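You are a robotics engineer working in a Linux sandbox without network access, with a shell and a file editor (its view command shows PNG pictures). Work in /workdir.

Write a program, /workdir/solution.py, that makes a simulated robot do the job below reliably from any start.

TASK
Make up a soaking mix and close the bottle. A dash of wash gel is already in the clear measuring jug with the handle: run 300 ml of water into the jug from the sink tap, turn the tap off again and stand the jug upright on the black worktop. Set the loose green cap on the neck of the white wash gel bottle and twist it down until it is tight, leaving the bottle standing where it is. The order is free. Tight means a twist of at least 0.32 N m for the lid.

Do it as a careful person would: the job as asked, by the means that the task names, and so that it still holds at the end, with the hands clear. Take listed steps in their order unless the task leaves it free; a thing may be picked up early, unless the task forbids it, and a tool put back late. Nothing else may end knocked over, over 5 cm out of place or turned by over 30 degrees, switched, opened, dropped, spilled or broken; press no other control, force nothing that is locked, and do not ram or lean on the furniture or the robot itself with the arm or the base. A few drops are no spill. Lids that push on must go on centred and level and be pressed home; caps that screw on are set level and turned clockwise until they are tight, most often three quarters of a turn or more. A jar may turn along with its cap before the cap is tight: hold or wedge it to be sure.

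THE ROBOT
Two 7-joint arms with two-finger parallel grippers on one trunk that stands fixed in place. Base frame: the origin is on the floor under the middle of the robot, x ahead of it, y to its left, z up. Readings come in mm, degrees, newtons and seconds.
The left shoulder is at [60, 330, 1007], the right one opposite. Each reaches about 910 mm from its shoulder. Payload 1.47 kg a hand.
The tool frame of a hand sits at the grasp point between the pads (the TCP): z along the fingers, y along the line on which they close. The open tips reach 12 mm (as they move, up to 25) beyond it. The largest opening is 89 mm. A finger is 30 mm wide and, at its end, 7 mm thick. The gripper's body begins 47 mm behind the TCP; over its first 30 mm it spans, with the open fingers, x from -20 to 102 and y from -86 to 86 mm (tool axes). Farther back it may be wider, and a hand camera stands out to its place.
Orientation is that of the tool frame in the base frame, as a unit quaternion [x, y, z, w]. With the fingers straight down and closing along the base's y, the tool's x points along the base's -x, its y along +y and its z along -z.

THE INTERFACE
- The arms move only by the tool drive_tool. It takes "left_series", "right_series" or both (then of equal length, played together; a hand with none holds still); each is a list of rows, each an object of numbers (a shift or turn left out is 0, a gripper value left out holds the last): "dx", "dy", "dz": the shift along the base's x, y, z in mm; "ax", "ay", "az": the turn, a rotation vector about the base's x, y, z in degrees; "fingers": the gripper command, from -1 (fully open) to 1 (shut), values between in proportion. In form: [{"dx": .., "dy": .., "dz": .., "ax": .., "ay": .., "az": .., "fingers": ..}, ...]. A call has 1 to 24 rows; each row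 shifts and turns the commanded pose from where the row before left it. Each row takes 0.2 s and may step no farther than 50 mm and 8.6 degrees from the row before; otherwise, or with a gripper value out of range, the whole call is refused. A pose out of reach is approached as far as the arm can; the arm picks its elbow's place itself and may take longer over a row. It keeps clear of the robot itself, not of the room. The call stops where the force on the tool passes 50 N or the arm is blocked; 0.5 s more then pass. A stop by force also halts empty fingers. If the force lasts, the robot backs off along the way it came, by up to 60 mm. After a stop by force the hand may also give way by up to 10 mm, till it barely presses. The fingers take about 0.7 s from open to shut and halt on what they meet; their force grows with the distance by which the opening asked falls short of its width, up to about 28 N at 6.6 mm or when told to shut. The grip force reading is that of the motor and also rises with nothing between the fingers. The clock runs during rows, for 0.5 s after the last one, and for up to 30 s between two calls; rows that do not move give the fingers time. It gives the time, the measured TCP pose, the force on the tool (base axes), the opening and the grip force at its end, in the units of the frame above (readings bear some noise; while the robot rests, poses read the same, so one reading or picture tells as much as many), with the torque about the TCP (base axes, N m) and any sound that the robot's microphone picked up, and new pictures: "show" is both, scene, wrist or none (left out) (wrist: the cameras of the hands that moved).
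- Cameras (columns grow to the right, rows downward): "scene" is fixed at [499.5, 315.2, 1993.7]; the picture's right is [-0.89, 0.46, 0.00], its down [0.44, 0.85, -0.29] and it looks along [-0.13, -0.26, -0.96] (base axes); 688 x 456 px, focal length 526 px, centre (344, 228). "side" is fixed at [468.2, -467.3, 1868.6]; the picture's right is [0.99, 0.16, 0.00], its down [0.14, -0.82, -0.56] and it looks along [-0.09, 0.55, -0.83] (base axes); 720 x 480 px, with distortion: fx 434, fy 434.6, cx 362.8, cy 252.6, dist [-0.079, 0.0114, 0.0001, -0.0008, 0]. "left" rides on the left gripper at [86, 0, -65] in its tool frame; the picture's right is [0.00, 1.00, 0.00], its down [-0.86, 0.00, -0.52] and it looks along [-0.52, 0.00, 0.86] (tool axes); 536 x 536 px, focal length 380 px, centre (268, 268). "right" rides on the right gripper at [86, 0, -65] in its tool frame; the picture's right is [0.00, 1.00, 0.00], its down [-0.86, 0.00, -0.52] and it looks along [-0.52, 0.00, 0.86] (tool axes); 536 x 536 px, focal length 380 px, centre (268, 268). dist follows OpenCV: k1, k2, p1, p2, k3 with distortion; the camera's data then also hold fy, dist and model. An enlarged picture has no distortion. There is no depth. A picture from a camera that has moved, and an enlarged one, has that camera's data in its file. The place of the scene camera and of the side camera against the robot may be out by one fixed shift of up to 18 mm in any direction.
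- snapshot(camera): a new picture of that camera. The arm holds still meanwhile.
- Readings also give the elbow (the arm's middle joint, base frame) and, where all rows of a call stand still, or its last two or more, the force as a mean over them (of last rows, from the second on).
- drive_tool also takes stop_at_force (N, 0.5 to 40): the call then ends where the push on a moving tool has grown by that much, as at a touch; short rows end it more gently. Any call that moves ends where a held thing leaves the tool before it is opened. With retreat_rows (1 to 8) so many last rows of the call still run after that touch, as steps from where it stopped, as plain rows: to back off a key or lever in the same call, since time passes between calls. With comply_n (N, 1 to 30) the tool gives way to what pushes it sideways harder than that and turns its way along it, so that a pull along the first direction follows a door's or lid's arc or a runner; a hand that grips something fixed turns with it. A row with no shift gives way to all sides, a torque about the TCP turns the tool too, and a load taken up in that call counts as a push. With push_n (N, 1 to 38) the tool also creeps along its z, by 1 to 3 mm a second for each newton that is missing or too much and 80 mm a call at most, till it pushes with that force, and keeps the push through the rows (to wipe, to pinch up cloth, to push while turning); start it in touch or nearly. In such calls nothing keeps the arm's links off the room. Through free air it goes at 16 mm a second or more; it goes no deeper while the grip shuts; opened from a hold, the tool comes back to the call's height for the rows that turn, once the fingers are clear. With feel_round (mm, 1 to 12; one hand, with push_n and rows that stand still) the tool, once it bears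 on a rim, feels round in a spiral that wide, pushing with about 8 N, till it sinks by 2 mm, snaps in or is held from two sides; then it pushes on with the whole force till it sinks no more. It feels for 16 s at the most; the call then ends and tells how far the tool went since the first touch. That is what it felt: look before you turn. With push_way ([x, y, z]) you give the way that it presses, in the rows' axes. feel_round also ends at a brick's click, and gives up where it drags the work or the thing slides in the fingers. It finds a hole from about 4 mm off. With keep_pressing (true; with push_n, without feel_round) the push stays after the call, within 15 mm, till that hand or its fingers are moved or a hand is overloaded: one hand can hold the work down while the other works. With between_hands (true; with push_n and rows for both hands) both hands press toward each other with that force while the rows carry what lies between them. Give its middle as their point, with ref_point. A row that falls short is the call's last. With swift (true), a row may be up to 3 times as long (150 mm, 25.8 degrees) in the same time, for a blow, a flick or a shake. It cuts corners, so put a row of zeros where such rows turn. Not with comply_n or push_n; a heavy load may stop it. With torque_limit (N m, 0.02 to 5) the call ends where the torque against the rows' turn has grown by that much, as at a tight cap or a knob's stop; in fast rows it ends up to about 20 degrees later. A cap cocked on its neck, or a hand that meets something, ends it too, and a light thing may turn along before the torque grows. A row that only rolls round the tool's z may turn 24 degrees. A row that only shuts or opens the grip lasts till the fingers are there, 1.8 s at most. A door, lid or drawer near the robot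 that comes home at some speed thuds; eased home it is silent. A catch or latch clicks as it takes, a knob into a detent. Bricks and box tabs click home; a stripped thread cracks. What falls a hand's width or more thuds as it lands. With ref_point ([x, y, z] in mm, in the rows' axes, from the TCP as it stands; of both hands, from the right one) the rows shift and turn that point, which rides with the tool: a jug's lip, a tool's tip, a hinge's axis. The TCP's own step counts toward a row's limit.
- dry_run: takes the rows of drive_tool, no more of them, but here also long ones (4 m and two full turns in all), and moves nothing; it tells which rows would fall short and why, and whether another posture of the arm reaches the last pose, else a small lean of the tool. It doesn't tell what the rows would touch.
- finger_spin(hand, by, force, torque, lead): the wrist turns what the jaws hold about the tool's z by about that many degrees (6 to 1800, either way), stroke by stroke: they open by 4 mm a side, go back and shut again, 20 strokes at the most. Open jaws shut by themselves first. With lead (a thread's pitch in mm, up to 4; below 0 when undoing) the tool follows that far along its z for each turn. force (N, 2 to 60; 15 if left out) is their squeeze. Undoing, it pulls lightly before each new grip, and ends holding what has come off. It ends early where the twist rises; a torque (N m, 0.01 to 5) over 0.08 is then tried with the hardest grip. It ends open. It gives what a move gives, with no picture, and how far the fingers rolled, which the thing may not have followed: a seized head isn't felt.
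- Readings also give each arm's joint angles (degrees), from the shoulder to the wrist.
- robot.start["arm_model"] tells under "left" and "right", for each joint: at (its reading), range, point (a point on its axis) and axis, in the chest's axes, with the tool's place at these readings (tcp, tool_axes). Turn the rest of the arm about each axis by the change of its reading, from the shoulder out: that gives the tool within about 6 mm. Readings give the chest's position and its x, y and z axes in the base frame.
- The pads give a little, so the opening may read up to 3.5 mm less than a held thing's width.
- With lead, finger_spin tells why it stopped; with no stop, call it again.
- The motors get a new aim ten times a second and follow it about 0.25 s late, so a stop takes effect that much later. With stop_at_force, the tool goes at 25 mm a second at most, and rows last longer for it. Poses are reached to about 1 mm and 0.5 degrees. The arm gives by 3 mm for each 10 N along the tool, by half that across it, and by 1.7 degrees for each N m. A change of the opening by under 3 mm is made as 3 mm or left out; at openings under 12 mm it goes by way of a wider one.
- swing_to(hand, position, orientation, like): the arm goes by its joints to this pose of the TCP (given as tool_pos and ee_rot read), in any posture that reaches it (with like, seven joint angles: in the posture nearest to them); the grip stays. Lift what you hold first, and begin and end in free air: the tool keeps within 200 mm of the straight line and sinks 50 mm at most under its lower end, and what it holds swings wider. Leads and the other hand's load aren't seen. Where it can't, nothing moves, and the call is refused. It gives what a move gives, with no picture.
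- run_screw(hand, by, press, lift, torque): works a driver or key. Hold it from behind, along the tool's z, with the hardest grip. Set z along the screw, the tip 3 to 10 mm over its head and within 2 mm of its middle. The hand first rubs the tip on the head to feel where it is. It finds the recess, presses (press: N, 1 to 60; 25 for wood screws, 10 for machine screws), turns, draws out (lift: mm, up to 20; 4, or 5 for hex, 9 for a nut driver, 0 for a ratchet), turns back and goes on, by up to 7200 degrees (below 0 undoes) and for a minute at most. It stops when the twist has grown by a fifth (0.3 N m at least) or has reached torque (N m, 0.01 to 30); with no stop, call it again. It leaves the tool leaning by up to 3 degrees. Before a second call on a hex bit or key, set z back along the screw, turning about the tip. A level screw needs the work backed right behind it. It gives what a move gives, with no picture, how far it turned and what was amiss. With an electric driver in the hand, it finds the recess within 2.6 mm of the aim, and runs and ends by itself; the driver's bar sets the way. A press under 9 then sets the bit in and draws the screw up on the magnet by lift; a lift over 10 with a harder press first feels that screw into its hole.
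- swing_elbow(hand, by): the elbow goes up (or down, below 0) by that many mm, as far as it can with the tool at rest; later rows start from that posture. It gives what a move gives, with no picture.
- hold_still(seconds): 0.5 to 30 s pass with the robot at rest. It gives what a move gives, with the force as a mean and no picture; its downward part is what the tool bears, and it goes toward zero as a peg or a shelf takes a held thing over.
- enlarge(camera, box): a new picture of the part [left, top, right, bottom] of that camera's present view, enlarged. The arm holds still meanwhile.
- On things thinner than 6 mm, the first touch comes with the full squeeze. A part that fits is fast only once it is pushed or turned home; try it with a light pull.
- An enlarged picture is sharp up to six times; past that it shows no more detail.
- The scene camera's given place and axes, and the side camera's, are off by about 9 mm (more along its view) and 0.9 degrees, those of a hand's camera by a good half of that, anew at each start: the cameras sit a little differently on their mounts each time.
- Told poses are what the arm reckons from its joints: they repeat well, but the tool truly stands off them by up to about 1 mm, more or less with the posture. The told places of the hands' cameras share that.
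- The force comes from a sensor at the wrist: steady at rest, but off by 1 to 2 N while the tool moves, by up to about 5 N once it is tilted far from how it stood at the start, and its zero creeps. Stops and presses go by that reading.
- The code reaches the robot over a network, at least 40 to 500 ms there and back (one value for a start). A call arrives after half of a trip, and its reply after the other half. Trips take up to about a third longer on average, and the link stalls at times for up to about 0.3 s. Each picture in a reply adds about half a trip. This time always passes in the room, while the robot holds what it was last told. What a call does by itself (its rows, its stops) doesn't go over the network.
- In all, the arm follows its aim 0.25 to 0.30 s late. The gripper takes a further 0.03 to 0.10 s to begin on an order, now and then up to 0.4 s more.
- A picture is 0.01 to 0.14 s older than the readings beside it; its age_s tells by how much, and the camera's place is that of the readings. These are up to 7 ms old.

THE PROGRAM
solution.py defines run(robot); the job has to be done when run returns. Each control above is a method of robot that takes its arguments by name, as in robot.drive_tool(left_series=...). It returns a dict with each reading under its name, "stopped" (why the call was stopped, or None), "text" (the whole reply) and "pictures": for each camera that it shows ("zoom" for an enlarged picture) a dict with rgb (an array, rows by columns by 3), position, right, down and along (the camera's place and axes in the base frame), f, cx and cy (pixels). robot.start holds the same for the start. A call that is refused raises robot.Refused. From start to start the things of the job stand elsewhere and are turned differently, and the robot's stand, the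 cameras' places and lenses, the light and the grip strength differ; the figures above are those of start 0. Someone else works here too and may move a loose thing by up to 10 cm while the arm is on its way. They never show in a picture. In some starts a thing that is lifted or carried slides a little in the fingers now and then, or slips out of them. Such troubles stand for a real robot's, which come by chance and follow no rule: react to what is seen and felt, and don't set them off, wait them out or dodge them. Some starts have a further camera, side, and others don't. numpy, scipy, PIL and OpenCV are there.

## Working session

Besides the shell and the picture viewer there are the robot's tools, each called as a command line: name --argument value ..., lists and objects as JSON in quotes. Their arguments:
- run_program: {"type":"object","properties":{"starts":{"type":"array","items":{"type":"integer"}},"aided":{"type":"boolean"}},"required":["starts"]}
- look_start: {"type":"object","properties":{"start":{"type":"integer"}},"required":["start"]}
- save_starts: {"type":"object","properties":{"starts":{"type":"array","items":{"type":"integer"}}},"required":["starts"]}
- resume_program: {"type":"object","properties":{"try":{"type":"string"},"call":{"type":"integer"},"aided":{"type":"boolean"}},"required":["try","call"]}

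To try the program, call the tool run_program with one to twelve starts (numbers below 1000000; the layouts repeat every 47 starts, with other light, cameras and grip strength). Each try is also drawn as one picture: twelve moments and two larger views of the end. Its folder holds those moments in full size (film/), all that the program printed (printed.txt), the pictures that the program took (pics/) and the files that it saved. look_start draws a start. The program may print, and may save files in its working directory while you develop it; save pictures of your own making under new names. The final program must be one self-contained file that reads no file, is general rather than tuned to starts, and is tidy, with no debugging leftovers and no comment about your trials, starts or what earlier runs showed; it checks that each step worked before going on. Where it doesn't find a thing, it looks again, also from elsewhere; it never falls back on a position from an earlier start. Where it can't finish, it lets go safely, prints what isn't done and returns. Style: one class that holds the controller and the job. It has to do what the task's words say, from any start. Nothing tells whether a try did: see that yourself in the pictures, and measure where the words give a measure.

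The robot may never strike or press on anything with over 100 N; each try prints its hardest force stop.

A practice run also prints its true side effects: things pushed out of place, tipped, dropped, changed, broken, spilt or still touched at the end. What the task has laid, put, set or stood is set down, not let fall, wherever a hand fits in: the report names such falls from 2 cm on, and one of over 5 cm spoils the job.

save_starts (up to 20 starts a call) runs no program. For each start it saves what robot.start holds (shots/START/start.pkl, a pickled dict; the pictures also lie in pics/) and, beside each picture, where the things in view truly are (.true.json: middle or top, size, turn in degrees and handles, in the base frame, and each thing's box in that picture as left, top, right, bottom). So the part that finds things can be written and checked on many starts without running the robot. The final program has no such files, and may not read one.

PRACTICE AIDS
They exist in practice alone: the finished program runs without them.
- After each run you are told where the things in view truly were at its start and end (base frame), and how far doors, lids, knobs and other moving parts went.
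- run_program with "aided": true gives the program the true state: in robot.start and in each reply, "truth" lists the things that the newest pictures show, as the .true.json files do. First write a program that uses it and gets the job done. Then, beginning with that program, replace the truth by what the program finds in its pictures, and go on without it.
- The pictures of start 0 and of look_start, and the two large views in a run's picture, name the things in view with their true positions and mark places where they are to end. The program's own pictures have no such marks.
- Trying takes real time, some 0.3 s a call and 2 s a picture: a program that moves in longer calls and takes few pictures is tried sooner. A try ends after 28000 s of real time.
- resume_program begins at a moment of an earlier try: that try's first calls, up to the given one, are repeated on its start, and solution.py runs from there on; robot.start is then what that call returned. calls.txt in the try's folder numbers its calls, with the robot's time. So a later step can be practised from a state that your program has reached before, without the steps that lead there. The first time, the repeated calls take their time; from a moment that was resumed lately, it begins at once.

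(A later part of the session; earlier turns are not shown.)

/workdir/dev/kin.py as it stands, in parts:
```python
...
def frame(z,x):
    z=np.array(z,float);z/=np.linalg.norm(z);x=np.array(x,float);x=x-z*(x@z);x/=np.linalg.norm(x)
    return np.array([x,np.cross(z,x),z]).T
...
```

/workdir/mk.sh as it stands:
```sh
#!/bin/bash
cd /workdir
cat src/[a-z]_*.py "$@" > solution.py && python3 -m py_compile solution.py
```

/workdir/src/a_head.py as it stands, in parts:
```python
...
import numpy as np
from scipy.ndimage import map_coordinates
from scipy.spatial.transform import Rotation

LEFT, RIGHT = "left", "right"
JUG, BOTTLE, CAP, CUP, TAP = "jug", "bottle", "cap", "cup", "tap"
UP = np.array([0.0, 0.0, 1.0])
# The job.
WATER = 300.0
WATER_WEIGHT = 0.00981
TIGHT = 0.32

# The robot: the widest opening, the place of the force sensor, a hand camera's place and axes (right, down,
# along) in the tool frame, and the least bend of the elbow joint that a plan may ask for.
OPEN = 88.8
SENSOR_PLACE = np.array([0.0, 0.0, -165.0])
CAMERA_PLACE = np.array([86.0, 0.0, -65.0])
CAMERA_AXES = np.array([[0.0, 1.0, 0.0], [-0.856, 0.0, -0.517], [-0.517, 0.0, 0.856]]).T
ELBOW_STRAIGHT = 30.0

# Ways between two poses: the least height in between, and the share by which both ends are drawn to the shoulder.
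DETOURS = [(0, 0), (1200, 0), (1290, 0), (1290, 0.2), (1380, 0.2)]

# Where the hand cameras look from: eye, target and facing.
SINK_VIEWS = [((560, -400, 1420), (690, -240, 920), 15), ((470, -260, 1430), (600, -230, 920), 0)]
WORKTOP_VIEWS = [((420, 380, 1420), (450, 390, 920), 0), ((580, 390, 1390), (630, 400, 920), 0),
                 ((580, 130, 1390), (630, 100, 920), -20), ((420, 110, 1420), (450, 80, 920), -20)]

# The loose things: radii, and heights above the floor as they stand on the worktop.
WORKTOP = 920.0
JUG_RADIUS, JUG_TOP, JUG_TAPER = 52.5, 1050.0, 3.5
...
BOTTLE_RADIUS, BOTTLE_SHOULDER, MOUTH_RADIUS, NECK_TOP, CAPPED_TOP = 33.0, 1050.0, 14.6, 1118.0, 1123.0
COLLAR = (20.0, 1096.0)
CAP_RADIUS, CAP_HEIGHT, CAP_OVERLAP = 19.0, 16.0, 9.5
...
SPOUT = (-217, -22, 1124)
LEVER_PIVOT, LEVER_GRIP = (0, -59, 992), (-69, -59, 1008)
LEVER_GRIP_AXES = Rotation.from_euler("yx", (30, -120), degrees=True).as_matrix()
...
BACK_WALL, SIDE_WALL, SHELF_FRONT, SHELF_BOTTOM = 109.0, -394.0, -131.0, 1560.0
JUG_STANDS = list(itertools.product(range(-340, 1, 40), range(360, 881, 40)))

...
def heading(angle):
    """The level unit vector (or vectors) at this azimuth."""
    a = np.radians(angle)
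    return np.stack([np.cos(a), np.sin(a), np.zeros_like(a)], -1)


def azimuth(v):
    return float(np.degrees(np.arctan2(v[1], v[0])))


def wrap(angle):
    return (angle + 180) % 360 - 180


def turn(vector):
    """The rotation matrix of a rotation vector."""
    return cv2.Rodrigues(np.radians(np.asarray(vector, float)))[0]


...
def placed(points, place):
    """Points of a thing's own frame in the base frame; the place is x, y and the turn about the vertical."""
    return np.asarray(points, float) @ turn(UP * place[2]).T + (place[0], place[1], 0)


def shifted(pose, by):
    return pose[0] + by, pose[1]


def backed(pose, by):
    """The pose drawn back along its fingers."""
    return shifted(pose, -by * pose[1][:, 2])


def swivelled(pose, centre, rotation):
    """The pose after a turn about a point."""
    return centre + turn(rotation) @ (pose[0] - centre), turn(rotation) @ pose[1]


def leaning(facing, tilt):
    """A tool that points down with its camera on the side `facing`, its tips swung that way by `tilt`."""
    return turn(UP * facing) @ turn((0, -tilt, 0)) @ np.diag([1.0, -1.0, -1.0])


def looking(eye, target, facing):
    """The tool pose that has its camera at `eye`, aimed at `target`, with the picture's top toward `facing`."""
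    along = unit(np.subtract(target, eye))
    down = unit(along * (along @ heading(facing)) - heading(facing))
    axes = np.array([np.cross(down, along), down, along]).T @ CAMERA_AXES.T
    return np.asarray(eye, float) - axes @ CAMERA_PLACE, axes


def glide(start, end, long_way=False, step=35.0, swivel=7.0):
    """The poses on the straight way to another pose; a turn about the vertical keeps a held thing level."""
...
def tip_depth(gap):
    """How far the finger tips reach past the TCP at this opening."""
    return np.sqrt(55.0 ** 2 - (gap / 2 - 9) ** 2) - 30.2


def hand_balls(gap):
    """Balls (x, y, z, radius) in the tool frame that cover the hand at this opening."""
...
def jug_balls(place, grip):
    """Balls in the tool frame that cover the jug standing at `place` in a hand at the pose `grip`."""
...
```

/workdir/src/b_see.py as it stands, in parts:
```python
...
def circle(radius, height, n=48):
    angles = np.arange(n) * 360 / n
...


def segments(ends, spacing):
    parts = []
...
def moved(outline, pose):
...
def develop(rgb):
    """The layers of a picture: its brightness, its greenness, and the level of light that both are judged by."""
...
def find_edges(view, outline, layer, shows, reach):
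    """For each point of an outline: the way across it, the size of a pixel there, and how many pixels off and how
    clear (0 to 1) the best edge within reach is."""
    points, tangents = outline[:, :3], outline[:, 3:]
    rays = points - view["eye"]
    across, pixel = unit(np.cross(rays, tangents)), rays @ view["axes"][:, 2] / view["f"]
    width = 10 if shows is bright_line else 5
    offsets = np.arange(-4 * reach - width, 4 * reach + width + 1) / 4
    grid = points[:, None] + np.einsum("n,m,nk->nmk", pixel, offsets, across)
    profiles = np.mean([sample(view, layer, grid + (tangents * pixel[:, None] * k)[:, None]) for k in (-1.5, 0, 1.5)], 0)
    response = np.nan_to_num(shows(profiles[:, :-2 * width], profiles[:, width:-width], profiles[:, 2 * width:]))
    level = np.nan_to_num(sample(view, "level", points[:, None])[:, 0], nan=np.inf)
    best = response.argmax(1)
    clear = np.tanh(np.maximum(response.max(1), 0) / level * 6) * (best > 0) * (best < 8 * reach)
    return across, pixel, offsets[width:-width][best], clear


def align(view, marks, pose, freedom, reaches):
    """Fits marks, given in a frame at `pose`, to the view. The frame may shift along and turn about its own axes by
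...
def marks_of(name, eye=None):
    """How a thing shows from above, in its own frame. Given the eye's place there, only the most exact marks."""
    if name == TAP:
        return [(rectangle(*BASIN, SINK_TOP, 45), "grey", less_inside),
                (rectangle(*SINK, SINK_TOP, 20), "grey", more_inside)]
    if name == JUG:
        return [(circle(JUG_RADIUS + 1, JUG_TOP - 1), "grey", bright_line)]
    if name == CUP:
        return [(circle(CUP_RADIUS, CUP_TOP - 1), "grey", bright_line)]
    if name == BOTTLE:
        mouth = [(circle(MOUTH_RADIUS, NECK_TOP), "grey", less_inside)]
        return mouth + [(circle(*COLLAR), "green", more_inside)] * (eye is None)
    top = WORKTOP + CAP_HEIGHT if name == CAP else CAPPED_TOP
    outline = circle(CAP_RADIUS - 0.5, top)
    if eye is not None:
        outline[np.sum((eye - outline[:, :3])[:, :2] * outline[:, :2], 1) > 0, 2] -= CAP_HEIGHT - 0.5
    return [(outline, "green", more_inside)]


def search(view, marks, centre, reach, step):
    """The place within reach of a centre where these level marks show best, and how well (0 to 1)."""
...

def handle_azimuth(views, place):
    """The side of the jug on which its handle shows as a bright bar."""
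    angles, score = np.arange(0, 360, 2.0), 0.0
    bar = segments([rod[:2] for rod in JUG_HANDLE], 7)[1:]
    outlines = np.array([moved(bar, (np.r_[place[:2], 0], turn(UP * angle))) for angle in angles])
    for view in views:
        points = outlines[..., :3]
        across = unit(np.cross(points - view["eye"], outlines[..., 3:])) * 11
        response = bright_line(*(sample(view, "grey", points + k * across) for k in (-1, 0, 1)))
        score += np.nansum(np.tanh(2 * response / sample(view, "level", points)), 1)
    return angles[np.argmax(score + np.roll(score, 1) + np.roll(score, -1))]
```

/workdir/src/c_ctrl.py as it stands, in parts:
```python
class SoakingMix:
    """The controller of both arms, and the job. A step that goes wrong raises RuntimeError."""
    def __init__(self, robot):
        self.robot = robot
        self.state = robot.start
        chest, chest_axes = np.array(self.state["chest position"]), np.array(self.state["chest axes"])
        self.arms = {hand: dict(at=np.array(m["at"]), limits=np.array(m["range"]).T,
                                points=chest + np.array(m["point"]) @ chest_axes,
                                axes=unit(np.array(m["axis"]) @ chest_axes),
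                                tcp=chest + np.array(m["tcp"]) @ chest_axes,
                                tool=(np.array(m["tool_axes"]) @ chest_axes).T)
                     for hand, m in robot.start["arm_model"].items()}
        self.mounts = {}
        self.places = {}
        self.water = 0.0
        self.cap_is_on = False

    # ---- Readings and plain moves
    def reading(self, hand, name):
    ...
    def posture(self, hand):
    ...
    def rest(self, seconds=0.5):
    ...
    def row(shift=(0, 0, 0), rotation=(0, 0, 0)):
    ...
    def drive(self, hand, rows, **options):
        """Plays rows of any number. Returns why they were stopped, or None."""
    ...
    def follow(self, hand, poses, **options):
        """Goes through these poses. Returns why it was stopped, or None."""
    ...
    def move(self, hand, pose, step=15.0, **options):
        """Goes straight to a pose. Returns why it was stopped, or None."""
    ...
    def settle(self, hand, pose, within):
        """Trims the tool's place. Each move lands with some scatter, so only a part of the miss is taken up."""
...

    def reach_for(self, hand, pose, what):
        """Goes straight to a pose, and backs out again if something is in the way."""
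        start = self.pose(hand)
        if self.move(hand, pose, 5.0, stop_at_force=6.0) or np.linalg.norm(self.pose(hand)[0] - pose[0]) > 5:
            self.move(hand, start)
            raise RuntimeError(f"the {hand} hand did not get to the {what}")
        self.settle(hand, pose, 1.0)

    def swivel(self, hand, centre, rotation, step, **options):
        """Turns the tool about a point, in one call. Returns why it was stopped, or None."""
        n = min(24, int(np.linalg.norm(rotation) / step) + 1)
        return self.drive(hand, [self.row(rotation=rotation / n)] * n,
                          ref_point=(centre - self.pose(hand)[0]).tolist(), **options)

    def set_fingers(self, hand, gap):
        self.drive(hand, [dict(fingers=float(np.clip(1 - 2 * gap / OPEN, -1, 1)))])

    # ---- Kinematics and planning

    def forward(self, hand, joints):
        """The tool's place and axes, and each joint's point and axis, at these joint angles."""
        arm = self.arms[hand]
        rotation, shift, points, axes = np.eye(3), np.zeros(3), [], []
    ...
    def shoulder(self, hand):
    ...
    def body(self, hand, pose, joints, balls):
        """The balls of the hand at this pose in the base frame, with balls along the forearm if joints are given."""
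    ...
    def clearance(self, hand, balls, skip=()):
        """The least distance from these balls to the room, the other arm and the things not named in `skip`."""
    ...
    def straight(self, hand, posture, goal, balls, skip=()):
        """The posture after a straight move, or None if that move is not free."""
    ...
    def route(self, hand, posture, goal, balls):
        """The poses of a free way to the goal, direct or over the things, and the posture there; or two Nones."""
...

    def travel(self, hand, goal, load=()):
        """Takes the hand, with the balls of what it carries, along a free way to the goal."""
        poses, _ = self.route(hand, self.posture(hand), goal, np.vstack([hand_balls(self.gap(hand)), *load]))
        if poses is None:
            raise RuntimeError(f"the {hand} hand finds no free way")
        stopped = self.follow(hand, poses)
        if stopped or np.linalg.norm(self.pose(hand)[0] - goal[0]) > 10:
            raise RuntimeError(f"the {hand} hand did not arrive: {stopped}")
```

View /tmp/m.png

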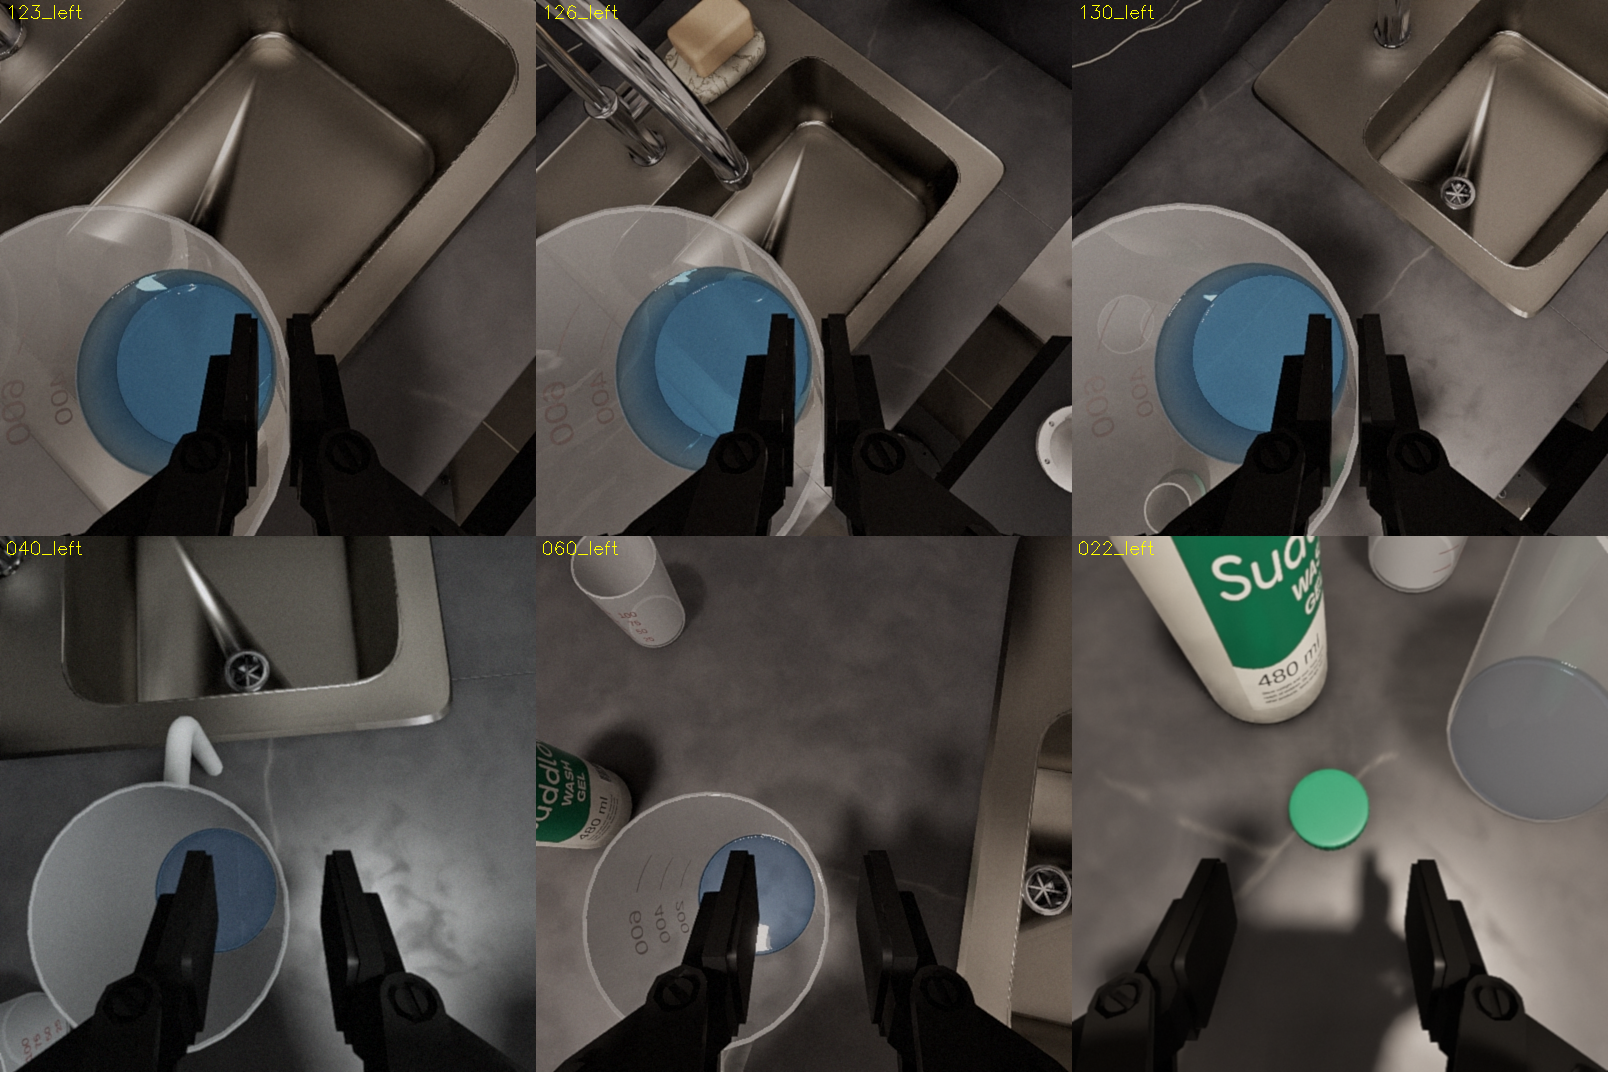

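```bash
cd /workdir && mkdir -p old && cp -r src old/src_v1 && python3 - <<'E'
s=open('src/a_head.py').read()
s=s.replace('from scipy.ndimage import map_coordinates\n','')
s=s.replace('JUG, BOTTLE, CAP, CUP, TAP = "jug", "bottle", "cap", "cup", "tap"','JUG, BOTTLE, CAPPED, CAP, CUP, TAP = "jug", "bottle", "capped bottle", "cap", "cup", "tap"')
s=s.replace('''WATER = 300.0
WATER_WEIGHT = 0.00981
TIGHT = 0.32
''','''WATER, WATER_TOLERANCE, WATER_WEIGHT = 300.0, 8.0, 0.00981
TIGHT = 0.32
ATTEMPTS = 5
''')
s=s.replace('''ELBOW_STRAIGHT = 30.0
''','''ELBOW_STRAIGHT = 30.0

# In the tool frame: the middle of the palm's edge, and the edges of an open finger that the hand's camera sees.
PALM_EDGE = np.array([-19.0, 0.0, -47.0])
FINGER_EDGES = np.array([((-14.7, 44.4, -22), (-14.7, 44.4, 7)), ((-9, 44.5, 11.4), (10, 44.5, 11.4)),
                         ((14, 47, 11.9), (14, 50.5, 11.9)), ((15, 51.7, 9), (15, 51.7, 1)),
                         ((15, 52.25, -3.5), (15, 52.7, -14))])
''')
a=s.index('# Where the hand cameras look from');b=s.index('# The loose things')
s=s[:a]+'''# Where the hand cameras look from (eye, target and facing), in rounds; a later round is for what is still missing.
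SINK_VIEWS = [[((470, -260, 1430), (600, -230, 920), 0), ((560, -400, 1420), (690, -240, 920), 15)],
              [((430, -150, 1430), (640, -260, 920), 0), ((430, -420, 1430), (620, -300, 920), 25)]]
WORKTOP_VIEWS = [[((420, 380, 1420), (450, 390, 920), 0), ((580, 390, 1390), (630, 400, 920), 0),
                  ((580, 130, 1390), (630, 100, 920), -20), ((420, 110, 1420), (450, 80, 920), -20)],
                 [((450, 0, 1400), (540, -60, 920), -40), ((600, 260, 1380), (790, 250, 920), 0),
                  ((380, 250, 1420), (390, 250, 920), 0), ((420, 540, 1410), (450, 620, 920), 20),
                  ((570, 520, 1380), (700, 620, 920), 20)]]
PARKING = {LEFT: WORKTOP_VIEWS[0][0], RIGHT: SINK_VIEWS[0][1]}

'''+s[b:]
s=s.replace('COLLAR = (20.0, 1096.0)','COLLAR_RADIUS, COLLAR_TOP = 18.0, 1100.0')
s=s.replace('JUG_STANDS = list(itertools.product(range(-340, 1, 40), range(360, 881, 40)))','STANDS = [(x, y, 0) for x in range(-340, 1, 40) for y in range(360, 881, 40)]')
s=s.replace('''def shifted(pose, by):''','''def pose_of(place):
    return np.r_[place[:2], 0.0], turn(UP * place[2])


def shifted(pose, by):''')
open('src/a_head.py','w').write(s)

s=open('src/b_see.py').read()
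s=s.replace('(circle(*COLLAR), "green", more_inside)','(circle(COLLAR_RADIUS, COLLAR_TOP), "green", bright_line)')
s=s.replace('width = 10 if shows is bright_line else 5','width = int(6 + 5 / pixel.mean()) if shows is bright_line else 5')
s=s.replace('moved(bar, (np.r_[place[:2], 0], turn(UP * angle)))','moved(bar, pose_of((*place[:2], angle)))')
s=s.replace('''def handle_azimuth(''','''def locate(view, name, near=None):
    """The place of a standing thing in this view, anywhere or near a place, and the share of it that is seen."""
    marks, along = marks_of(name), view["axes"][:, 2]
    drop = view["eye"][2] - marks[0][0][0, 2]
    centre, reach = (view["eye"] - along * drop / along[2], 0.75 * drop) if near is None else (near, 40)
    spot, score = search(view, marks, centre, reach, max(drop / 230, 0.8))
    spot = np.r_[spot, 0.0]
    (spot, axes), share = align(view, marks_of(name, view["eye"] - spot), pose_of(spot),
                                (4, 4, 0, 0, 0, 2 * (name == TAP)), (8, 5, 3))
    return np.r_[spot[:2], azimuth(axes[:, 0])], min(share, 2.5 * score)


def handle_azimuth(''')
open('src/b_see.py','w').write(s)

s=open('src/c_ctrl.py').read()
s=s.replace('''        self.mounts = {}
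        self.places = {}
        self.water = 0.0
        self.cap_is_on = False
''','''        self.mounts = {}        # of each hand's camera: its pose in the tool frame
        self.places = {}        # of each standing thing: x, y and its turn
        self.ways_out = {}      # of each hand that is at a thing: the opening and the shift that free it
        self.held = None        # what the left hand carries: its name, where it stood, and the pose that took it
        self.water = 0.0
        self.tap_is_shut = True
        self.cap_is_on = False
        self.tightness = 0.0
''')
a=s.index('    def reach_for');b=s.index('    def swivel')
s=s[:a]+'''    def reach_for(self, hand, pose, what):
        """Takes the open fingers straight to a pose at a thing, feeling for anything in the way."""
        start = self.pose(hand)[0]
        stopped = self.move(hand, pose, 5.0, stop_at_force=6.0)
        self.ways_out[hand] = self.gap(hand), start - self.pose(hand)[0]
        if stopped or np.linalg.norm(self.pose(hand)[0] - pose[0]) > 5:
            raise RuntimeError(f"the {hand} hand did not get to the {what}")
        self.settle(hand, pose, 1.0)

    def grasp(self, hand, what, narrowest, widest):
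        self.set_fingers(hand, 0)
        if not narrowest < self.gap(hand) < widest:
            raise RuntimeError(f"the fingers did not close on the {what}")

    def withdraw(self, hand):
        """Opens a hand that is at a thing, and draws it out."""
        if hand in self.ways_out:
            gap, shift = self.ways_out.pop(hand)
            self.set_fingers(hand, gap)
            self.move(hand, shifted(self.pose(hand), shift))

'''+s[b:]
open('src/c_ctrl.py','w').write(s)
E
cat > src/d_see.py <<'E'

    # ---- Looking

    def picture(self, hand):
        """A picture from the resting hand's camera, with the tool's pose."""
        self.rest()
        return self.robot.snapshot(camera=hand)["pictures"][hand], self.pose(hand)

    def view(self, hand, picture, pose):
        eye, axes = self.mounts[hand]
        return dict(picture, **develop(picture["rgb"]), eye=pose[0] + pose[1] @ eye, axes=pose[1] @ axes)

    def calibrate(self, hand, pictures):
        """Finds how a camera sits on its hand from the outline of the open fingers in the mean of its pictures."""
        picture, (place, tool) = pictures[-1]
        eye = (np.array(picture["position"]) - place) @ tool
        axes = tool.T @ np.array([picture[axis] for axis in ("right", "down", "along")]).T
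        view = dict(picture, **develop(np.mean([p["rgb"] for p, _ in pictures], 0)), eye=eye, axes=axes)
        outline = segments(np.r_[FINGER_EDGES[:, ::-1], FINGER_EDGES * (1, -1, 1)] - eye, 1.0)
        (origin, rotation), share = align(view, [(outline, "grey", less_inside)], (eye, np.eye(3)),
                                          (5, 5, 5, 0.6, 0.6, 0.6), (45, 30, 15, 6, 3, 3))
        if share < 0.45:
            raise RuntimeError(f"the {hand} camera does not show the fingers")
        self.mounts[hand] = eye + rotation.T @ (eye - origin), rotation.T @ axes

    def look_round(self, hand, viewpoints):
        """The views from these viewpoints. The first round of a hand also calibrates its camera."""
        pictures = []
        if hand not in self.mounts:
            self.set_fingers(hand, OPEN)
            pictures.append(self.picture(hand))
        for viewpoint in viewpoints:
            self.travel(hand, looking(*viewpoint))
            pictures.append(self.picture(hand))
        if hand not in self.mounts:
            self.calibrate(hand, pictures)
        return [self.view(hand, *picture) for picture in pictures[-len(viewpoints):]]

    def find_sink(self):
        """Finds the sink unit, and with it the tap, from two views that agree."""
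        found = []
        for viewpoints in SINK_VIEWS:
            found += [locate(view, TAP) for view in self.look_round(RIGHT, viewpoints)]
            for a, b in itertools.combinations([place for place, share in found if share > 0.3], 2):
                if np.linalg.norm(a - b) < 10:
                    self.places[TAP] = (a + b) / 2
                    return
        raise RuntimeError("the sink is not to be seen")

    def survey(self, *needed):
        """Finds the loose things on the worktop anew, and whether the cap is on the bottle."""
        sightings = {name: [] for name in (JUG, CUP, CAP, BOTTLE, CAPPED)}
        for viewpoints in WORKTOP_VIEWS:
            for view, name in itertools.product(self.look_round(LEFT, viewpoints), sightings):
                place, share = locate(view, name)
                if share > 0.6:
                    sightings[name].append((share, place, view))
            best = {name: max(seen, key=lambda sighting: sighting[0]) for name, seen in sightings.items() if seen}
            places = {name: place for name, (_, place, _) in best.items()}
            self.cap_is_on = CAPPED in places and BOTTLE not in places and not self.held
            if self.cap_is_on:
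                places[BOTTLE] = places[CAPPED]
            places = {name: places[name] for name in (JUG, CUP, BOTTLE, CAP) if name in places}
            if self.cap_is_on or self.held:
                places.pop(CAP, None)
            missing = {JUG, CUP, BOTTLE, *[CAP] * (not self.cap_is_on and not self.held)} - set(places)
            if not missing:
                break
        if JUG in places:
            places[JUG][2] = handle_azimuth([view for _, _, view in sightings[JUG]], places[JUG])
        self.places = {TAP: self.places[TAP], **places}
        for name in missing.intersection(needed):
            raise RuntimeError(f"the {name} is not to be seen")

    def confirm(self, name):
        """Measures a thing's place from close by with the left camera. Returns the view."""
        view, known = self.view(LEFT, *self.picture(LEFT)), self.places[name]
        place, share = locate(view, CAPPED if name == BOTTLE and self.cap_is_on else name, known)
        if share < 0.4 or np.linalg.norm(place[:2] - known[:2]) > 12:
            raise RuntimeError(f"the {name} is no longer where it was seen")
        self.places[name] = np.r_[place[:2], known[2]]
        return view

    def held_pose(self, height):
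        """The pose of the held thing's own point at this height, if it still sits in the fingers as it was taken."""
        _, place, grip = self.held
        tcp, axes = self.pose(LEFT)
        rotation = axes @ grip[1].T
        return tcp + rotation @ (placed((0, 0, height), place) - grip[0]), rotation @ turn(UP * azimuth(grip[1][:, 0]))

    def jug_slide(self):
        """How far the rim of the held jug is seen to have moved in the fingers."""
        if self.gap(LEFT) < 2:
            raise RuntimeError("the jug has slipped from the fingers")
        view, expected = self.view(LEFT, *self.picture(LEFT)), self.held_pose(JUG_TOP - 1)
        marks = [(circle(JUG_RADIUS + 1, 0, 96), "grey", bright_line)]
        (centre, _), share = align(view, marks, expected, (2, 1, 5, 1, 1, 0), (40, 25, 12, 6))
        return np.linalg.norm(centre - expected[0]) if share > 0.08 else np.inf

    def cap_in_hand(self, view, sag):
        """The centre of the held cap's underside in the tool frame; `sag` is how far it was felt to have sunk."""
        foot, axes = shifted(self.held_pose(WORKTOP), -sag * UP)
        outline = marks_of(CAP, (view["eye"] - foot) @ axes + UP * WORKTOP)[0][0] - np.r_[UP * WORKTOP, 0, 0, 0]
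        marks = [(outline[np.abs(outline[:, 1]) < 16.5], "green", more_inside)]
        (seen, _), share = align(view, marks, (foot, axes), (3, 1, 0.5, 0, 1, 0), (25, 12, 5, 3))
        if share < 0.3 or np.linalg.norm(seen - foot) > 7:
            self.set_down()
            raise RuntimeError("the cap has moved in the fingers")
        return (seen - self.pose(LEFT)[0]) @ self.pose(LEFT)[1]

    # ---- Taking up and setting down, with the left hand

    def take_up(self, name, grip, narrowest, widest):
        self.reach_for(LEFT, grip, name)
        self.grasp(LEFT, name, narrowest, widest)
        self.held = name, self.places.pop(name), self.pose(LEFT)
        del self.ways_out[LEFT]

    def load(self):
        """The balls that cover what the left hand holds, in its tool frame."""
        return jug_balls(*self.held[1:]) if self.held and self.held[0] == JUG else np.zeros((0, 4))

    @staticmethod
    def carried(place, grip, goal, twist):
        """The pose in which a hand that took a thing from `place` by `grip` has it turned, and its frame at `goal`."""
        origin = pose_of(place)[0]
        return shifted(swivelled(grip, origin, UP * twist), goal - origin)

    def plan_stand(self, release):
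        """A free place for the held thing, off the ways to the bottle, and the pose that stands it there."""
        _, place, grip = self.held
        loaded, stands = np.r_[hand_balls(self.gap(LEFT)), self.load()], []
        others = [self.places[name][:2] for name in (JUG, BOTTLE, CAP, CUP) if name in self.places]
        if BOTTLE in self.places:
            others += list(np.linspace(self.places[BOTTLE][:2], self.shoulder(RIGHT)[:2], 12))
        for spot in placed(STANDS, self.places[TAP]):
            room = min([np.linalg.norm(spot[:2] - other) for other in others], default=np.inf)
            stands.append((np.linalg.norm((spot - self.pose(LEFT)[0])[:2]) / 10 - min(room, 170), tuple(spot)))
        for (_, spot), aside in itertools.product(sorted(stands)[:60], (0, -40, 40)):
            twist = azimuth(spot - self.shoulder(LEFT)) + aside - azimuth(grip[1][:, 0])
            down = self.carried(place, grip, np.array(spot), twist)
            above = self.route(LEFT, self.posture(LEFT), shifted(down, 30 * UP), loaded)[1]
            there = self.straight(LEFT, above, down, loaded, [WORKTOP])
            if self.straight(LEFT, there, shifted(down, 65 * UP), hand_balls(release), [WORKTOP]):
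                return np.r_[spot[:2], place[2] + twist], down
        raise RuntimeError(f"there is no free place for the {self.held[0]}")

    def set_down(self):
        """Stands what the left hand holds on a free part of the worktop."""
        if self.gap(LEFT) < 2:
            self.held = None
            return
        release = self.gap(LEFT) + 22
        place, down = self.plan_stand(release)
        self.travel(LEFT, shifted(down, 30 * UP))
        if not self.move(LEFT, shifted(down, -10 * UP), 1.6, stop_at_force=3.0):
            raise RuntimeError(f"the {self.held[0]} was not felt to meet the worktop")
        self.places[self.held[0]], self.held = place, None
        self.ways_out[LEFT] = release, 65 * UP
        self.withdraw(LEFT)
E
cat > src/e_jug.py <<'E'

    # ---- The water

    def at_sink(self, point):
        return placed(point, self.places[TAP])

    def rim_grip(self, side, facing, tilt):
        """The pose that pinches the jug's rim at the azimuth `side`, square to its sloping wall."""
        rim = placed((0, 0, JUG_TOP - 10), self.places[JUG]) + heading(side) * (JUG_RADIUS - 3)
        return rim - heading(facing) * 2, turn(heading(side + 90) * JUG_TAPER) @ leaning(facing, tilt)

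    def under_spout(self, place, grip, side, facing, twist):
        """The poses that hold the jug, turned by `twist`, in front of the spout and under it."""
        goal = np.r_[self.at_sink(SPOUT)[:2], 25] - 14 * heading(facing + twist) + 5 * heading(side + twist)
        under = self.carried(place, grip, goal, twist)
        return shifted(under, -110 * heading(facing + twist)), under

    def plan_jug(self):
        """Side, facing and tilt of a grip on the jug, and the turn with which it can be held under the spout."""
        place, fingers, grips = self.places[JUG], hand_balls(33), []
        to_spout = azimuth(self.at_sink(SPOUT) - self.shoulder(LEFT))
        for facing, way, tilt in itertools.product(to_spout + np.arange(-180, 180, 12), (-90, 90), (40, 50)):
            room = self.clearance(LEFT, self.body(LEFT, self.rim_grip(facing + way, facing, tilt), None, fingers), [JUG])
            if room > 10:
                cost = abs(facing - to_spout) / 10 + (way > 0) * 8 + (tilt - 40) / 2 - min(room, 30)
                grips.append((cost, facing + way, facing, tilt))
        for _, side, facing, tilt in sorted(grips):
            grip = self.rim_grip(side, facing, tilt)
            _, above = self.route(LEFT, self.posture(LEFT), shifted(grip, 65 * UP), fingers)
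            lifted = self.straight(LEFT, self.straight(LEFT, above, grip, fingers, [JUG]),
                                   shifted(grip, 25 * UP), fingers, [JUG])
            loaded = np.r_[hand_balls(9), jug_balls(place, grip)]
            for twist in to_spout - facing + np.array([0, -15, 15, -30]):
                before, under = self.under_spout(place, grip, side, facing, twist)
                del self.places[JUG]
                there = self.straight(LEFT, self.route(LEFT, lifted, before, loaded)[1], under, loaded)
                self.places[JUG] = place
                if there:
                    return side, facing, tilt, twist
        raise RuntimeError("no grip on the jug takes it to the spout")

    def lever_grip(self):
        """The pose of the right hand with one finger above the shut lever and one below it."""
        return self.at_sink(LEVER_GRIP), turn(UP * self.places[TAP][2]) @ LEVER_GRIP_AXES

    def lift_lever(self, angle):
        return self.swivel(RIGHT, self.at_sink(LEVER_PIVOT), heading(self.places[TAP][2] + 90) * angle, 5.0)

    def weigh(self, empty, seconds=0.5):
        """Takes the amount of water from the weight that the left hand bears."""
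        force = self.force(LEFT, seconds)
        if self.gap(LEFT) < 2:
            raise RuntimeError("the jug has slipped from the fingers")
        self.water = (empty - force) / WATER_WEIGHT
        return self.state["time"], self.water

    def pour(self, empty):
        """Opens the tap to a gentle flow while water is missing, and shuts it just in time."""
        wanted, lift, flow, weighed = np.clip((WATER - self.water) / 6, 2, 12), 0.0, 0.0, []
        try:
            while lift or self.water < WATER - WATER_TOLERANCE:
                if not lift or len(weighed) > 2 and flow < 0.6 * wanted and WATER - self.water > 4 * wanted:
                    change = (wanted - max(flow, 0)) / 2.5 + (0 if lift else 3.5)
                    lift, weighed = lift + change, []
                    if self.lift_lever(change) or lift > 22:
                        raise RuntimeError("no water gets into the jug")
                weighed.append(self.weigh(empty))
                if len(weighed) > 1:
                    flow = np.polyfit(*np.transpose(weighed[-8:]), 1)[0]
                    cycle = weighed[-1][0] - weighed[-2][0]
                    left = (WATER - self.water) / max(flow, 0.3) - cycle - 0.4
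                    if left < cycle + 0.3 or len(weighed) > 100:
                        time.sleep(np.clip(left, 0, 3))
                        return
        finally:
            self.lift_lever(-lift - 4)

    def run_water(self):
        """Works the tap till the jug in the left hand has gained the water's weight and gains no more."""
        empty = self.force(LEFT, 2.0) + self.water * WATER_WEIGHT
        for _ in range(4):
            self.grasp(RIGHT, "lever", 24, 46)
            self.pour(empty)
            self.withdraw(RIGHT)
            (_, earlier), (_, later) = self.weigh(empty, 1.5), self.weigh(empty, 2.0)
            self.tap_is_shut = later - earlier < 4
            if self.tap_is_shut and self.water > WATER - WATER_TOLERANCE:
                return
            self.reach_for(RIGHT, self.lever_grip(), "lever")
        raise RuntimeError("the tap does not give the amount")

    def fill_jug(self):
        """Holds the jug under the spout with the left hand while the right one works the tap, then stands it down."""
        if self.held:
            self.set_down()
        self.survey(JUG)
        if self.tap_is_shut and self.water > WATER - WATER_TOLERANCE:
            return
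        self.set_fingers(RIGHT, 62)
        self.travel(RIGHT, backed(self.lever_grip(), 70))
        self.reach_for(RIGHT, self.lever_grip(), "lever")
        side, facing, tilt, twist = self.plan_jug()
        self.set_fingers(LEFT, 33)
        self.travel(LEFT, shifted(self.rim_grip(side, facing, tilt), 65 * UP))
        self.confirm(JUG)
        self.take_up(JUG, self.rim_grip(side, facing, tilt), 3, 16)
        before, under = self.under_spout(*self.held[1:], side, facing, twist)
        self.move(LEFT, shifted(self.pose(LEFT), 25 * UP))
        self.check_jug_held()
        self.travel(LEFT, before)
        self.check_jug_held()
        try:
            self.move(LEFT, under)
            self.run_water()
        finally:
            self.withdraw(RIGHT)
            self.move(LEFT, before)
        self.set_down()
        self.confirm(JUG)

    def check_jug_held(self):
        if self.jug_slide() > 7:
            raise RuntimeError("the jug has moved in the fingers")
E
cat > src/f_cap.py <<'E'

    # ---- The cap

    @staticmethod
    def cap_grip(foot, facing, tilt):
        """The pose that holds a cap whose underside is centred at `foot`, the fingers ending just short of that."""
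        axes, inset = leaning(facing, tilt), min(tilt / 3, 8.0)
        rise = 2.5 + (16 - inset) * np.sin(np.radians(tilt))
        return foot + rise * UP - axes @ (-inset, 0, tip_depth(2 * CAP_RADIUS)), axes

    def neck(self, depth=0.0):
        return placed((0, 0, NECK_TOP - depth), self.places[BOTTLE])

    def over_neck(self, facing, tilt):
        """The pose from which the left camera sees the bottle's neck past a held cap."""
        return self.cap_grip(self.neck() + 32 * UP - 50 * heading(facing), facing, tilt)

    def plan_strokes(self, posture, tilt):
        """The facing to start from, the tilt and the length of a turning stroke on the bottle's neck, or None."""
        outward, fingers = azimuth(self.neck() - self.shoulder(LEFT)), hand_balls(52)
        for stroke, aside in itertools.product((100, 70, 45), (0, 40, -40, 80, -80)):
            facing = outward + aside + stroke / 2
            first, last = (self.cap_grip(self.neck(CAP_OVERLAP), f, tilt) for f in (facing, facing - stroke))
            there = self.route(LEFT, posture, self.over_neck(facing, tilt), fingers)[1]
            for pose in (shifted(first, 40 * UP), first, last, shifted(last, 40 * UP)):
                there = self.straight(LEFT, there, pose, fingers, [BOTTLE])
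            if there:
                return facing, tilt, stroke
        return None

    def plan_cap(self):
        """The facing and tilt of a grip on the loose cap that also serves on the neck."""
        foot, fingers = placed((0, 0, WORKTOP), self.places[CAP]), hand_balls(58)
        outward = azimuth(foot - self.shoulder(LEFT))
        for least_room, tilt in itertools.product((20, 8), CAP_TILTS):
            if not self.plan_strokes(self.posture(LEFT), tilt):
                continue
            for facing in outward + np.array(sorted(range(-165, 181, 15), key=abs)):
                grip = self.cap_grip(foot, facing, tilt)
                if self.clearance(LEFT, self.body(LEFT, grip, None, fingers), [CAP, WORKTOP]) < least_room:
                    continue
                above = self.route(LEFT, self.posture(LEFT), backed(grip, 60), fingers)[1]
                if self.straight(LEFT, above, grip, fingers, [CAP, WORKTOP]) and self.plan_strokes(above, tilt):
                    return facing, tilt
        raise RuntimeError("no grip on the cap takes it to the bottle")

    def take_cap(self):
        facing, tilt = self.plan_cap()
        self.set_fingers(LEFT, 58)
        self.travel(LEFT, backed(self.cap_grip(placed((0, 0, WORKTOP), self.places[CAP]), facing, tilt), 60))
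        self.confirm(CAP)
        self.take_up(CAP, self.cap_grip(placed((0, 0, WORKTOP), self.places[CAP]), facing, tilt), *CAP_WIDTHS)
        self.move(LEFT, backed(self.pose(LEFT), 60))
        self.check_cap_held()

    def check_cap_held(self):
        if self.gap(LEFT) < 2:
            self.held = None
            raise RuntimeError("the cap has slipped from the fingers")

    def bottle_grip(self, facing, tilt, short):
        return self.neck(NECK_TOP - BOTTLE_SHOULDER + 18) - short * heading(facing), leaning(facing, tilt)

    def hold_bottle(self):
        """Takes the standing bottle by its body with the right hand. Returns False if it is out of reach."""
        outward, fingers, grips = azimuth(self.neck() - self.shoulder(RIGHT)), hand_balls(OPEN), []
        for aside, tilt, short in itertools.product(range(-90, 91, 6), (90, 84), (3, 11)):
            grip = self.bottle_grip(outward + aside, tilt, short)
            bodies = [self.body(RIGHT, backed(grip, back), None, fingers) for back in (0, 35, 70)]
            room = self.clearance(RIGHT, np.concatenate(bodies), [BOTTLE])
            if room > 12 and np.linalg.norm(grip[0] - self.shoulder(RIGHT)) < 910:
                grips.append((abs(aside) / 10 + (90 - tilt + short) / 2 - min(room, 30), outward + aside, tilt, short))
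        for _, *choice in sorted(grips)[:40]:
            grip = self.bottle_grip(*choice)
            there = self.route(RIGHT, self.posture(RIGHT), backed(grip, 70), fingers)[1]
            if self.straight(RIGHT, there, grip, fingers, [BOTTLE]):
                self.set_fingers(RIGHT, OPEN)
                self.travel(RIGHT, backed(grip, 70))
                self.confirm(BOTTLE)
                self.reach_for(RIGHT, self.bottle_grip(*choice), BOTTLE)
                self.set_fingers(RIGHT, 72)
                self.grasp(RIGHT, BOTTLE, 2 * BOTTLE_RADIUS - 6, 2 * BOTTLE_RADIUS + 6)
                return True
        return False

    def set_cap_on(self, facing, tilt):
        """Lowers the held cap over the neck; where it meets the rim instead, it is aimed anew and a little aside."""
        sag = 0.0
        for aside in CAP_AIMS:
            self.check_cap_held()
            foot, axes = self.cap_in_hand(self.confirm(BOTTLE), sag), leaning(facing, tilt)
            on_rim = self.neck() + np.r_[aside, 0] - axes @ foot, axes
            self.follow(LEFT, glide(self.pose(LEFT), shifted(on_rim, 20 * UP), step=15.0)
                        + [shifted(on_rim, height * UP) for height in (13, 8, 5, 4, 4)], stop_at_force=4.0)
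            self.settle(LEFT, shifted(on_rim, 4 * UP), 0.5)
            touched = self.move(LEFT, shifted(on_rim, -(CAP_OVERLAP + 4) * UP), 1.2, stop_at_force=2.5)
            sunk = on_rim[0][2] - self.pose(LEFT)[0][2]
            if touched and sunk > CAP_OVERLAP - 3:
                self.held, self.cap_is_on = None, True
                return
            sag -= sunk
            self.move(LEFT, shifted(on_rim, 22 * UP), 5.0)
            self.move(LEFT, self.over_neck(facing, tilt))
        self.set_down()
        raise RuntimeError("the cap does not go over the neck")

    def grip_cap(self, facing, tilt):
        """Takes the fingers round the cap on the neck to this facing, and grips it. Returns the twist without it."""
        self.ways_out[LEFT] = 52, 45 * UP
        self.set_fingers(LEFT, 52)
        self.swivel(LEFT, self.neck(), UP * wrap(facing - azimuth(self.pose(LEFT)[1][:, 0])), 8.0)
        self.settle(LEFT, self.cap_grip(self.neck(CAP_OVERLAP + 1), facing, tilt), 1.0)
        slack = self.wrench()[1]
        self.grasp(LEFT, CAP, *CAP_WIDTHS)
        return slack

    def wrench(self):
        """The force on the left tool, and the torque that resists its clockwise turn about the bottle's axis."""
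        force = self.reading(LEFT, "wrist_force")
        lever = (self.pose(LEFT)[0] - self.neck()) / 1000
        return force, (self.reading(LEFT, "wrist_torque") + np.cross(lever, force))[2]

    def twist(self):
        """The same torque at rest, rid of the noise that the force reading adds to it."""
        self.rest()
        force, torque = self.wrench()
        place, axes = self.pose(LEFT)
        lever = (place + axes @ SENSOR_PLACE - self.neck()) / 1000
        return torque + np.cross(lever, self.reading(LEFT, "mean force") - force)[2]

    def run_cap_down(self, facing, tilt, stroke, push, limit):
        """Turns the cap clockwise under a push, stroke by stroke, till the torque stops it twice in one place."""
        turned, left, was_stopped = 0.0, 0.0, False
        while turned < 540:
            if left < 15:
                self.grip_cap(facing, tilt)
                left = stroke
            start = azimuth(self.pose(LEFT)[1][:, 0])
            self.drive(LEFT, [self.row(-UP * push * GIVE / 2)] * 2)
            stopped = self.swivel(LEFT, self.neck(), -UP * left, 4.5, torque_limit=limit)
            step = wrap(start - azimuth(self.pose(LEFT)[1][:, 0]))
            if stopped and was_stopped and step < 14:
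                return
            if not stopped:
                self.drive(LEFT, [self.row(UP * push * GIVE)])
            turned, left, was_stopped = turned + step, left - step, stopped
        raise RuntimeError("the cap does not meet its seat")

    def tighten_gripped(self, facing, tilt):
        """Tightens the cap of the held bottle in small steps. Returns the twist that it took."""
        self.grip_cap(facing, tilt)
        slack = twist = self.twist()
        for _ in range(12):
            self.swivel(LEFT, self.neck(), -UP * 3.5, 4.0)
            twist = self.twist()
            if twist - slack > 1.4 * TIGHT:
                break
        self.set_fingers(LEFT, 52)
        return twist - self.twist()

    def palm_pose(self, facing, tilt):
        axes = leaning(facing, tilt)
        return self.neck(NECK_TOP - CAPPED_TOP) - axes @ PALM_EDGE, axes

    def plan_palm(self):
        """The facing and tilt from which the open hand can turn with its palm's edge across the cap."""
        outward, fingers = azimuth(self.neck() - self.shoulder(LEFT)), hand_balls(OPEN)
        for tilt, aside in itertools.product((12, 22, 32), (20, 50, -10, 80, -40)):
            first, last = (self.palm_pose(outward + aside - turned, tilt) for turned in (0, 48))
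            there = self.route(LEFT, self.posture(LEFT), shifted(first, 80 * UP), fingers)[1]
            for pose in (first, last, shifted(last, 80 * UP)):
                there = self.straight(LEFT, there, pose, fingers, [BOTTLE])
            if there:
                return outward + aside, tilt
        raise RuntimeError("the palm does not get onto the cap")

    def tighten_pressed(self):
        """Turns the cap with the palm, pressing straight down so that the worktop holds the bottle. Returns the twist."""
        self.withdraw(LEFT)
        self.set_fingers(LEFT, OPEN)
        facing, tilt = self.plan_palm()
        self.travel(LEFT, shifted(self.palm_pose(facing, tilt), 80 * UP))
        self.confirm(BOTTLE)
        self.reach_for(LEFT, shifted(self.palm_pose(facing, tilt), 5 * UP), BOTTLE)
        bias, slack = self.wrench()[0], self.twist()
        depth, turned, twist = 0.0, 0.0, 0.0
        for _ in range(25):
            force = self.wrench()[0] - bias
            missing = PALM_PUSH - force[2]
            shift = np.r_[force[:2] * 0.2, -min(missing * GIVE * 0.9, 10)]
            angle = 6.0 if missing < 2.5 and np.hypot(*force[:2]) < 3 else 0.0
            centre = (self.pose(LEFT)[1] @ PALM_EDGE).tolist()
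            if self.drive(LEFT, [self.row(shift / 3, -UP * angle / 3)] * 3, ref_point=centre):
                return twist
            depth, turned = depth - shift[2], turned + angle
            twist = max(twist, self.wrench()[1] - slack) if angle else twist
            if twist > 1.2 * TIGHT or turned >= 48:
                break
        self.drive(LEFT, [self.row(UP * depth / 4)] * 4)
        return twist

    def close_bottle(self):
        """Sets the cap on and screws it tight, with the bottle in the right hand where that reaches it."""
        self.survey(BOTTLE, CAP)
        if not self.cap_is_on and not self.held:
            self.take_cap()
        tilts = [np.degrees(np.arccos(-self.held[2][1][2, 2]))] if self.held else CAP_TILTS
        strokes = next(filter(None, (self.plan_strokes(self.posture(LEFT), tilt) for tilt in tilts)), None)
        if strokes is None:
            if self.held:
                self.set_down()
            raise RuntimeError("the left hand does not reach the bottle's neck")
        facing, tilt, stroke = strokes
        if self.cap_is_on:
            self.set_fingers(LEFT, 52)
        self.travel(LEFT, self.over_neck(facing, tilt))
        self.confirm(BOTTLE)
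        bottle_is_held = self.hold_bottle()
        if self.cap_is_on:
            self.confirm(BOTTLE)
            grip = self.cap_grip(self.neck(CAP_OVERLAP + 1), facing, tilt)
            self.move(LEFT, shifted(grip, 40 * UP))
            self.reach_for(LEFT, grip, CAP)
        else:
            self.set_cap_on(facing, tilt)
        if bottle_is_held:
            self.run_cap_down(facing, tilt, stroke, 4.0, 0.12)
            twist = self.tighten_gripped(facing, tilt)
        else:
            self.run_cap_down(facing, tilt, stroke, 15.0, 0.09)
            twist = self.tighten_pressed()
        self.withdraw(LEFT)
        self.withdraw(RIGHT)
        self.confirm(BOTTLE)
        if twist < TIGHT:
            raise RuntimeError(f"the cap took a twist of only {twist:.2f} N m")
        self.tightness = twist

    # ---- The job

    def attempt(self, step, attempts=ATTEMPTS):
        """Runs a step till it works, freeing the hands after each failure. Returns whether it worked."""
        for _ in range(attempts):
            try:
                step()
                return True
            except (RuntimeError, self.robot.Refused) as trouble:
                print(f"{step.__name__}: {trouble}")
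                self.withdraw(RIGHT)
                self.withdraw(LEFT)
        return False

    def clear_hands(self):
        if self.held:
            self.set_down()
        for hand in (RIGHT, LEFT):
            self.travel(hand, looking(*PARKING[hand]))

    def run(self):
        undone = ["the water", "the cap"]
        if self.attempt(self.find_sink):
            for part, step in zip(undone.copy(), (self.fill_jug, self.close_bottle)):
                if self.attempt(step):
                    undone.remove(part)
                self.attempt(self.clear_hands, 2)
        print(f"Water in the jug: {self.water:.0f} ml. Twist on the cap: {self.tightness:.2f} N m.")
        if not self.tap_is_shut:
            undone.append("shutting the tap")
        if undone:
            print("Not done:", ", ".join(undone))
E
cat > src/z_run.py <<'E'


def run(robot):
    SoakingMix(robot).run()
E
python3 - <<'E'
s=open('/workdir/src/a_head.py').read()
s=s.replace('''ATTEMPTS = 5
''','''ATTEMPTS = 5

# Capping: tilts of the hand, openings that hold the cap, aims round the neck's centre, and the push of the palm.
CAP_TILTS, CAP_WIDTHS = (0, 15, 25, 35, 45), (34, 42)
CAP_AIMS = [(0, 0), (0, 0), (1, 0), (-0.5, 0.9), (-0.5, -0.9), (1, 1.7), (-2, 0), (1, -1.7)]
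PALM_PUSH = 45.5
''')
s=s.replace('''# The robot: the widest opening, the place of the force sensor, a hand camera's place and axes (right, down,
# along) in the tool frame, and the least bend of the elbow joint that a plan may ask for.
OPEN = 88.8
''','''# The robot: the widest opening, how far the arm gives for each newton, the place of the force sensor, a hand camera's
# place and axes (right, down, along) in the tool frame, and the least bend of the elbow that a plan may ask for.
OPEN, GIVE = 88.8, 0.85
''')
open('/workdir/src/a_head.py','w').write(s)
s=open('/workdir/src/c_ctrl.py').read()
a=s.index('    def travel(')
s=s[:a]+'''    def travel(self, hand, goal):
        """Takes the hand, with what it carries, along a free way to the goal."""
        balls = np.r_[hand_balls(self.gap(hand)), self.load()] if hand == LEFT else hand_balls(self.gap(hand))
        poses, _ = self.route(hand, self.posture(hand), goal, balls)
        if poses is None:
            raise RuntimeError(f"the {hand} hand finds no free way")
        stopped = self.follow(hand, poses)
        if stopped or np.linalg.norm(self.pose(hand)[0] - goal[0]) > 10:
            raise RuntimeError(f"the {hand} hand did not arrive: {stopped}")
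'''
open('/workdir/src/c_ctrl.py','w').write(s)
s=open('/workdir/src/f_cap.py').read()
s=s.replace(''', and grips it. Returns the twist without it."""''',''', and grips it."""''').replace('''        slack = self.wrench()[1]
        self.grasp(LEFT, CAP, *CAP_WIDTHS)
        return slack
''','''        self.grasp(LEFT, CAP, *CAP_WIDTHS)
''')
open('/workdir/src/f_cap.py','w').write(s)
E
./mk.sh && echo ok
```

```text
ok
```

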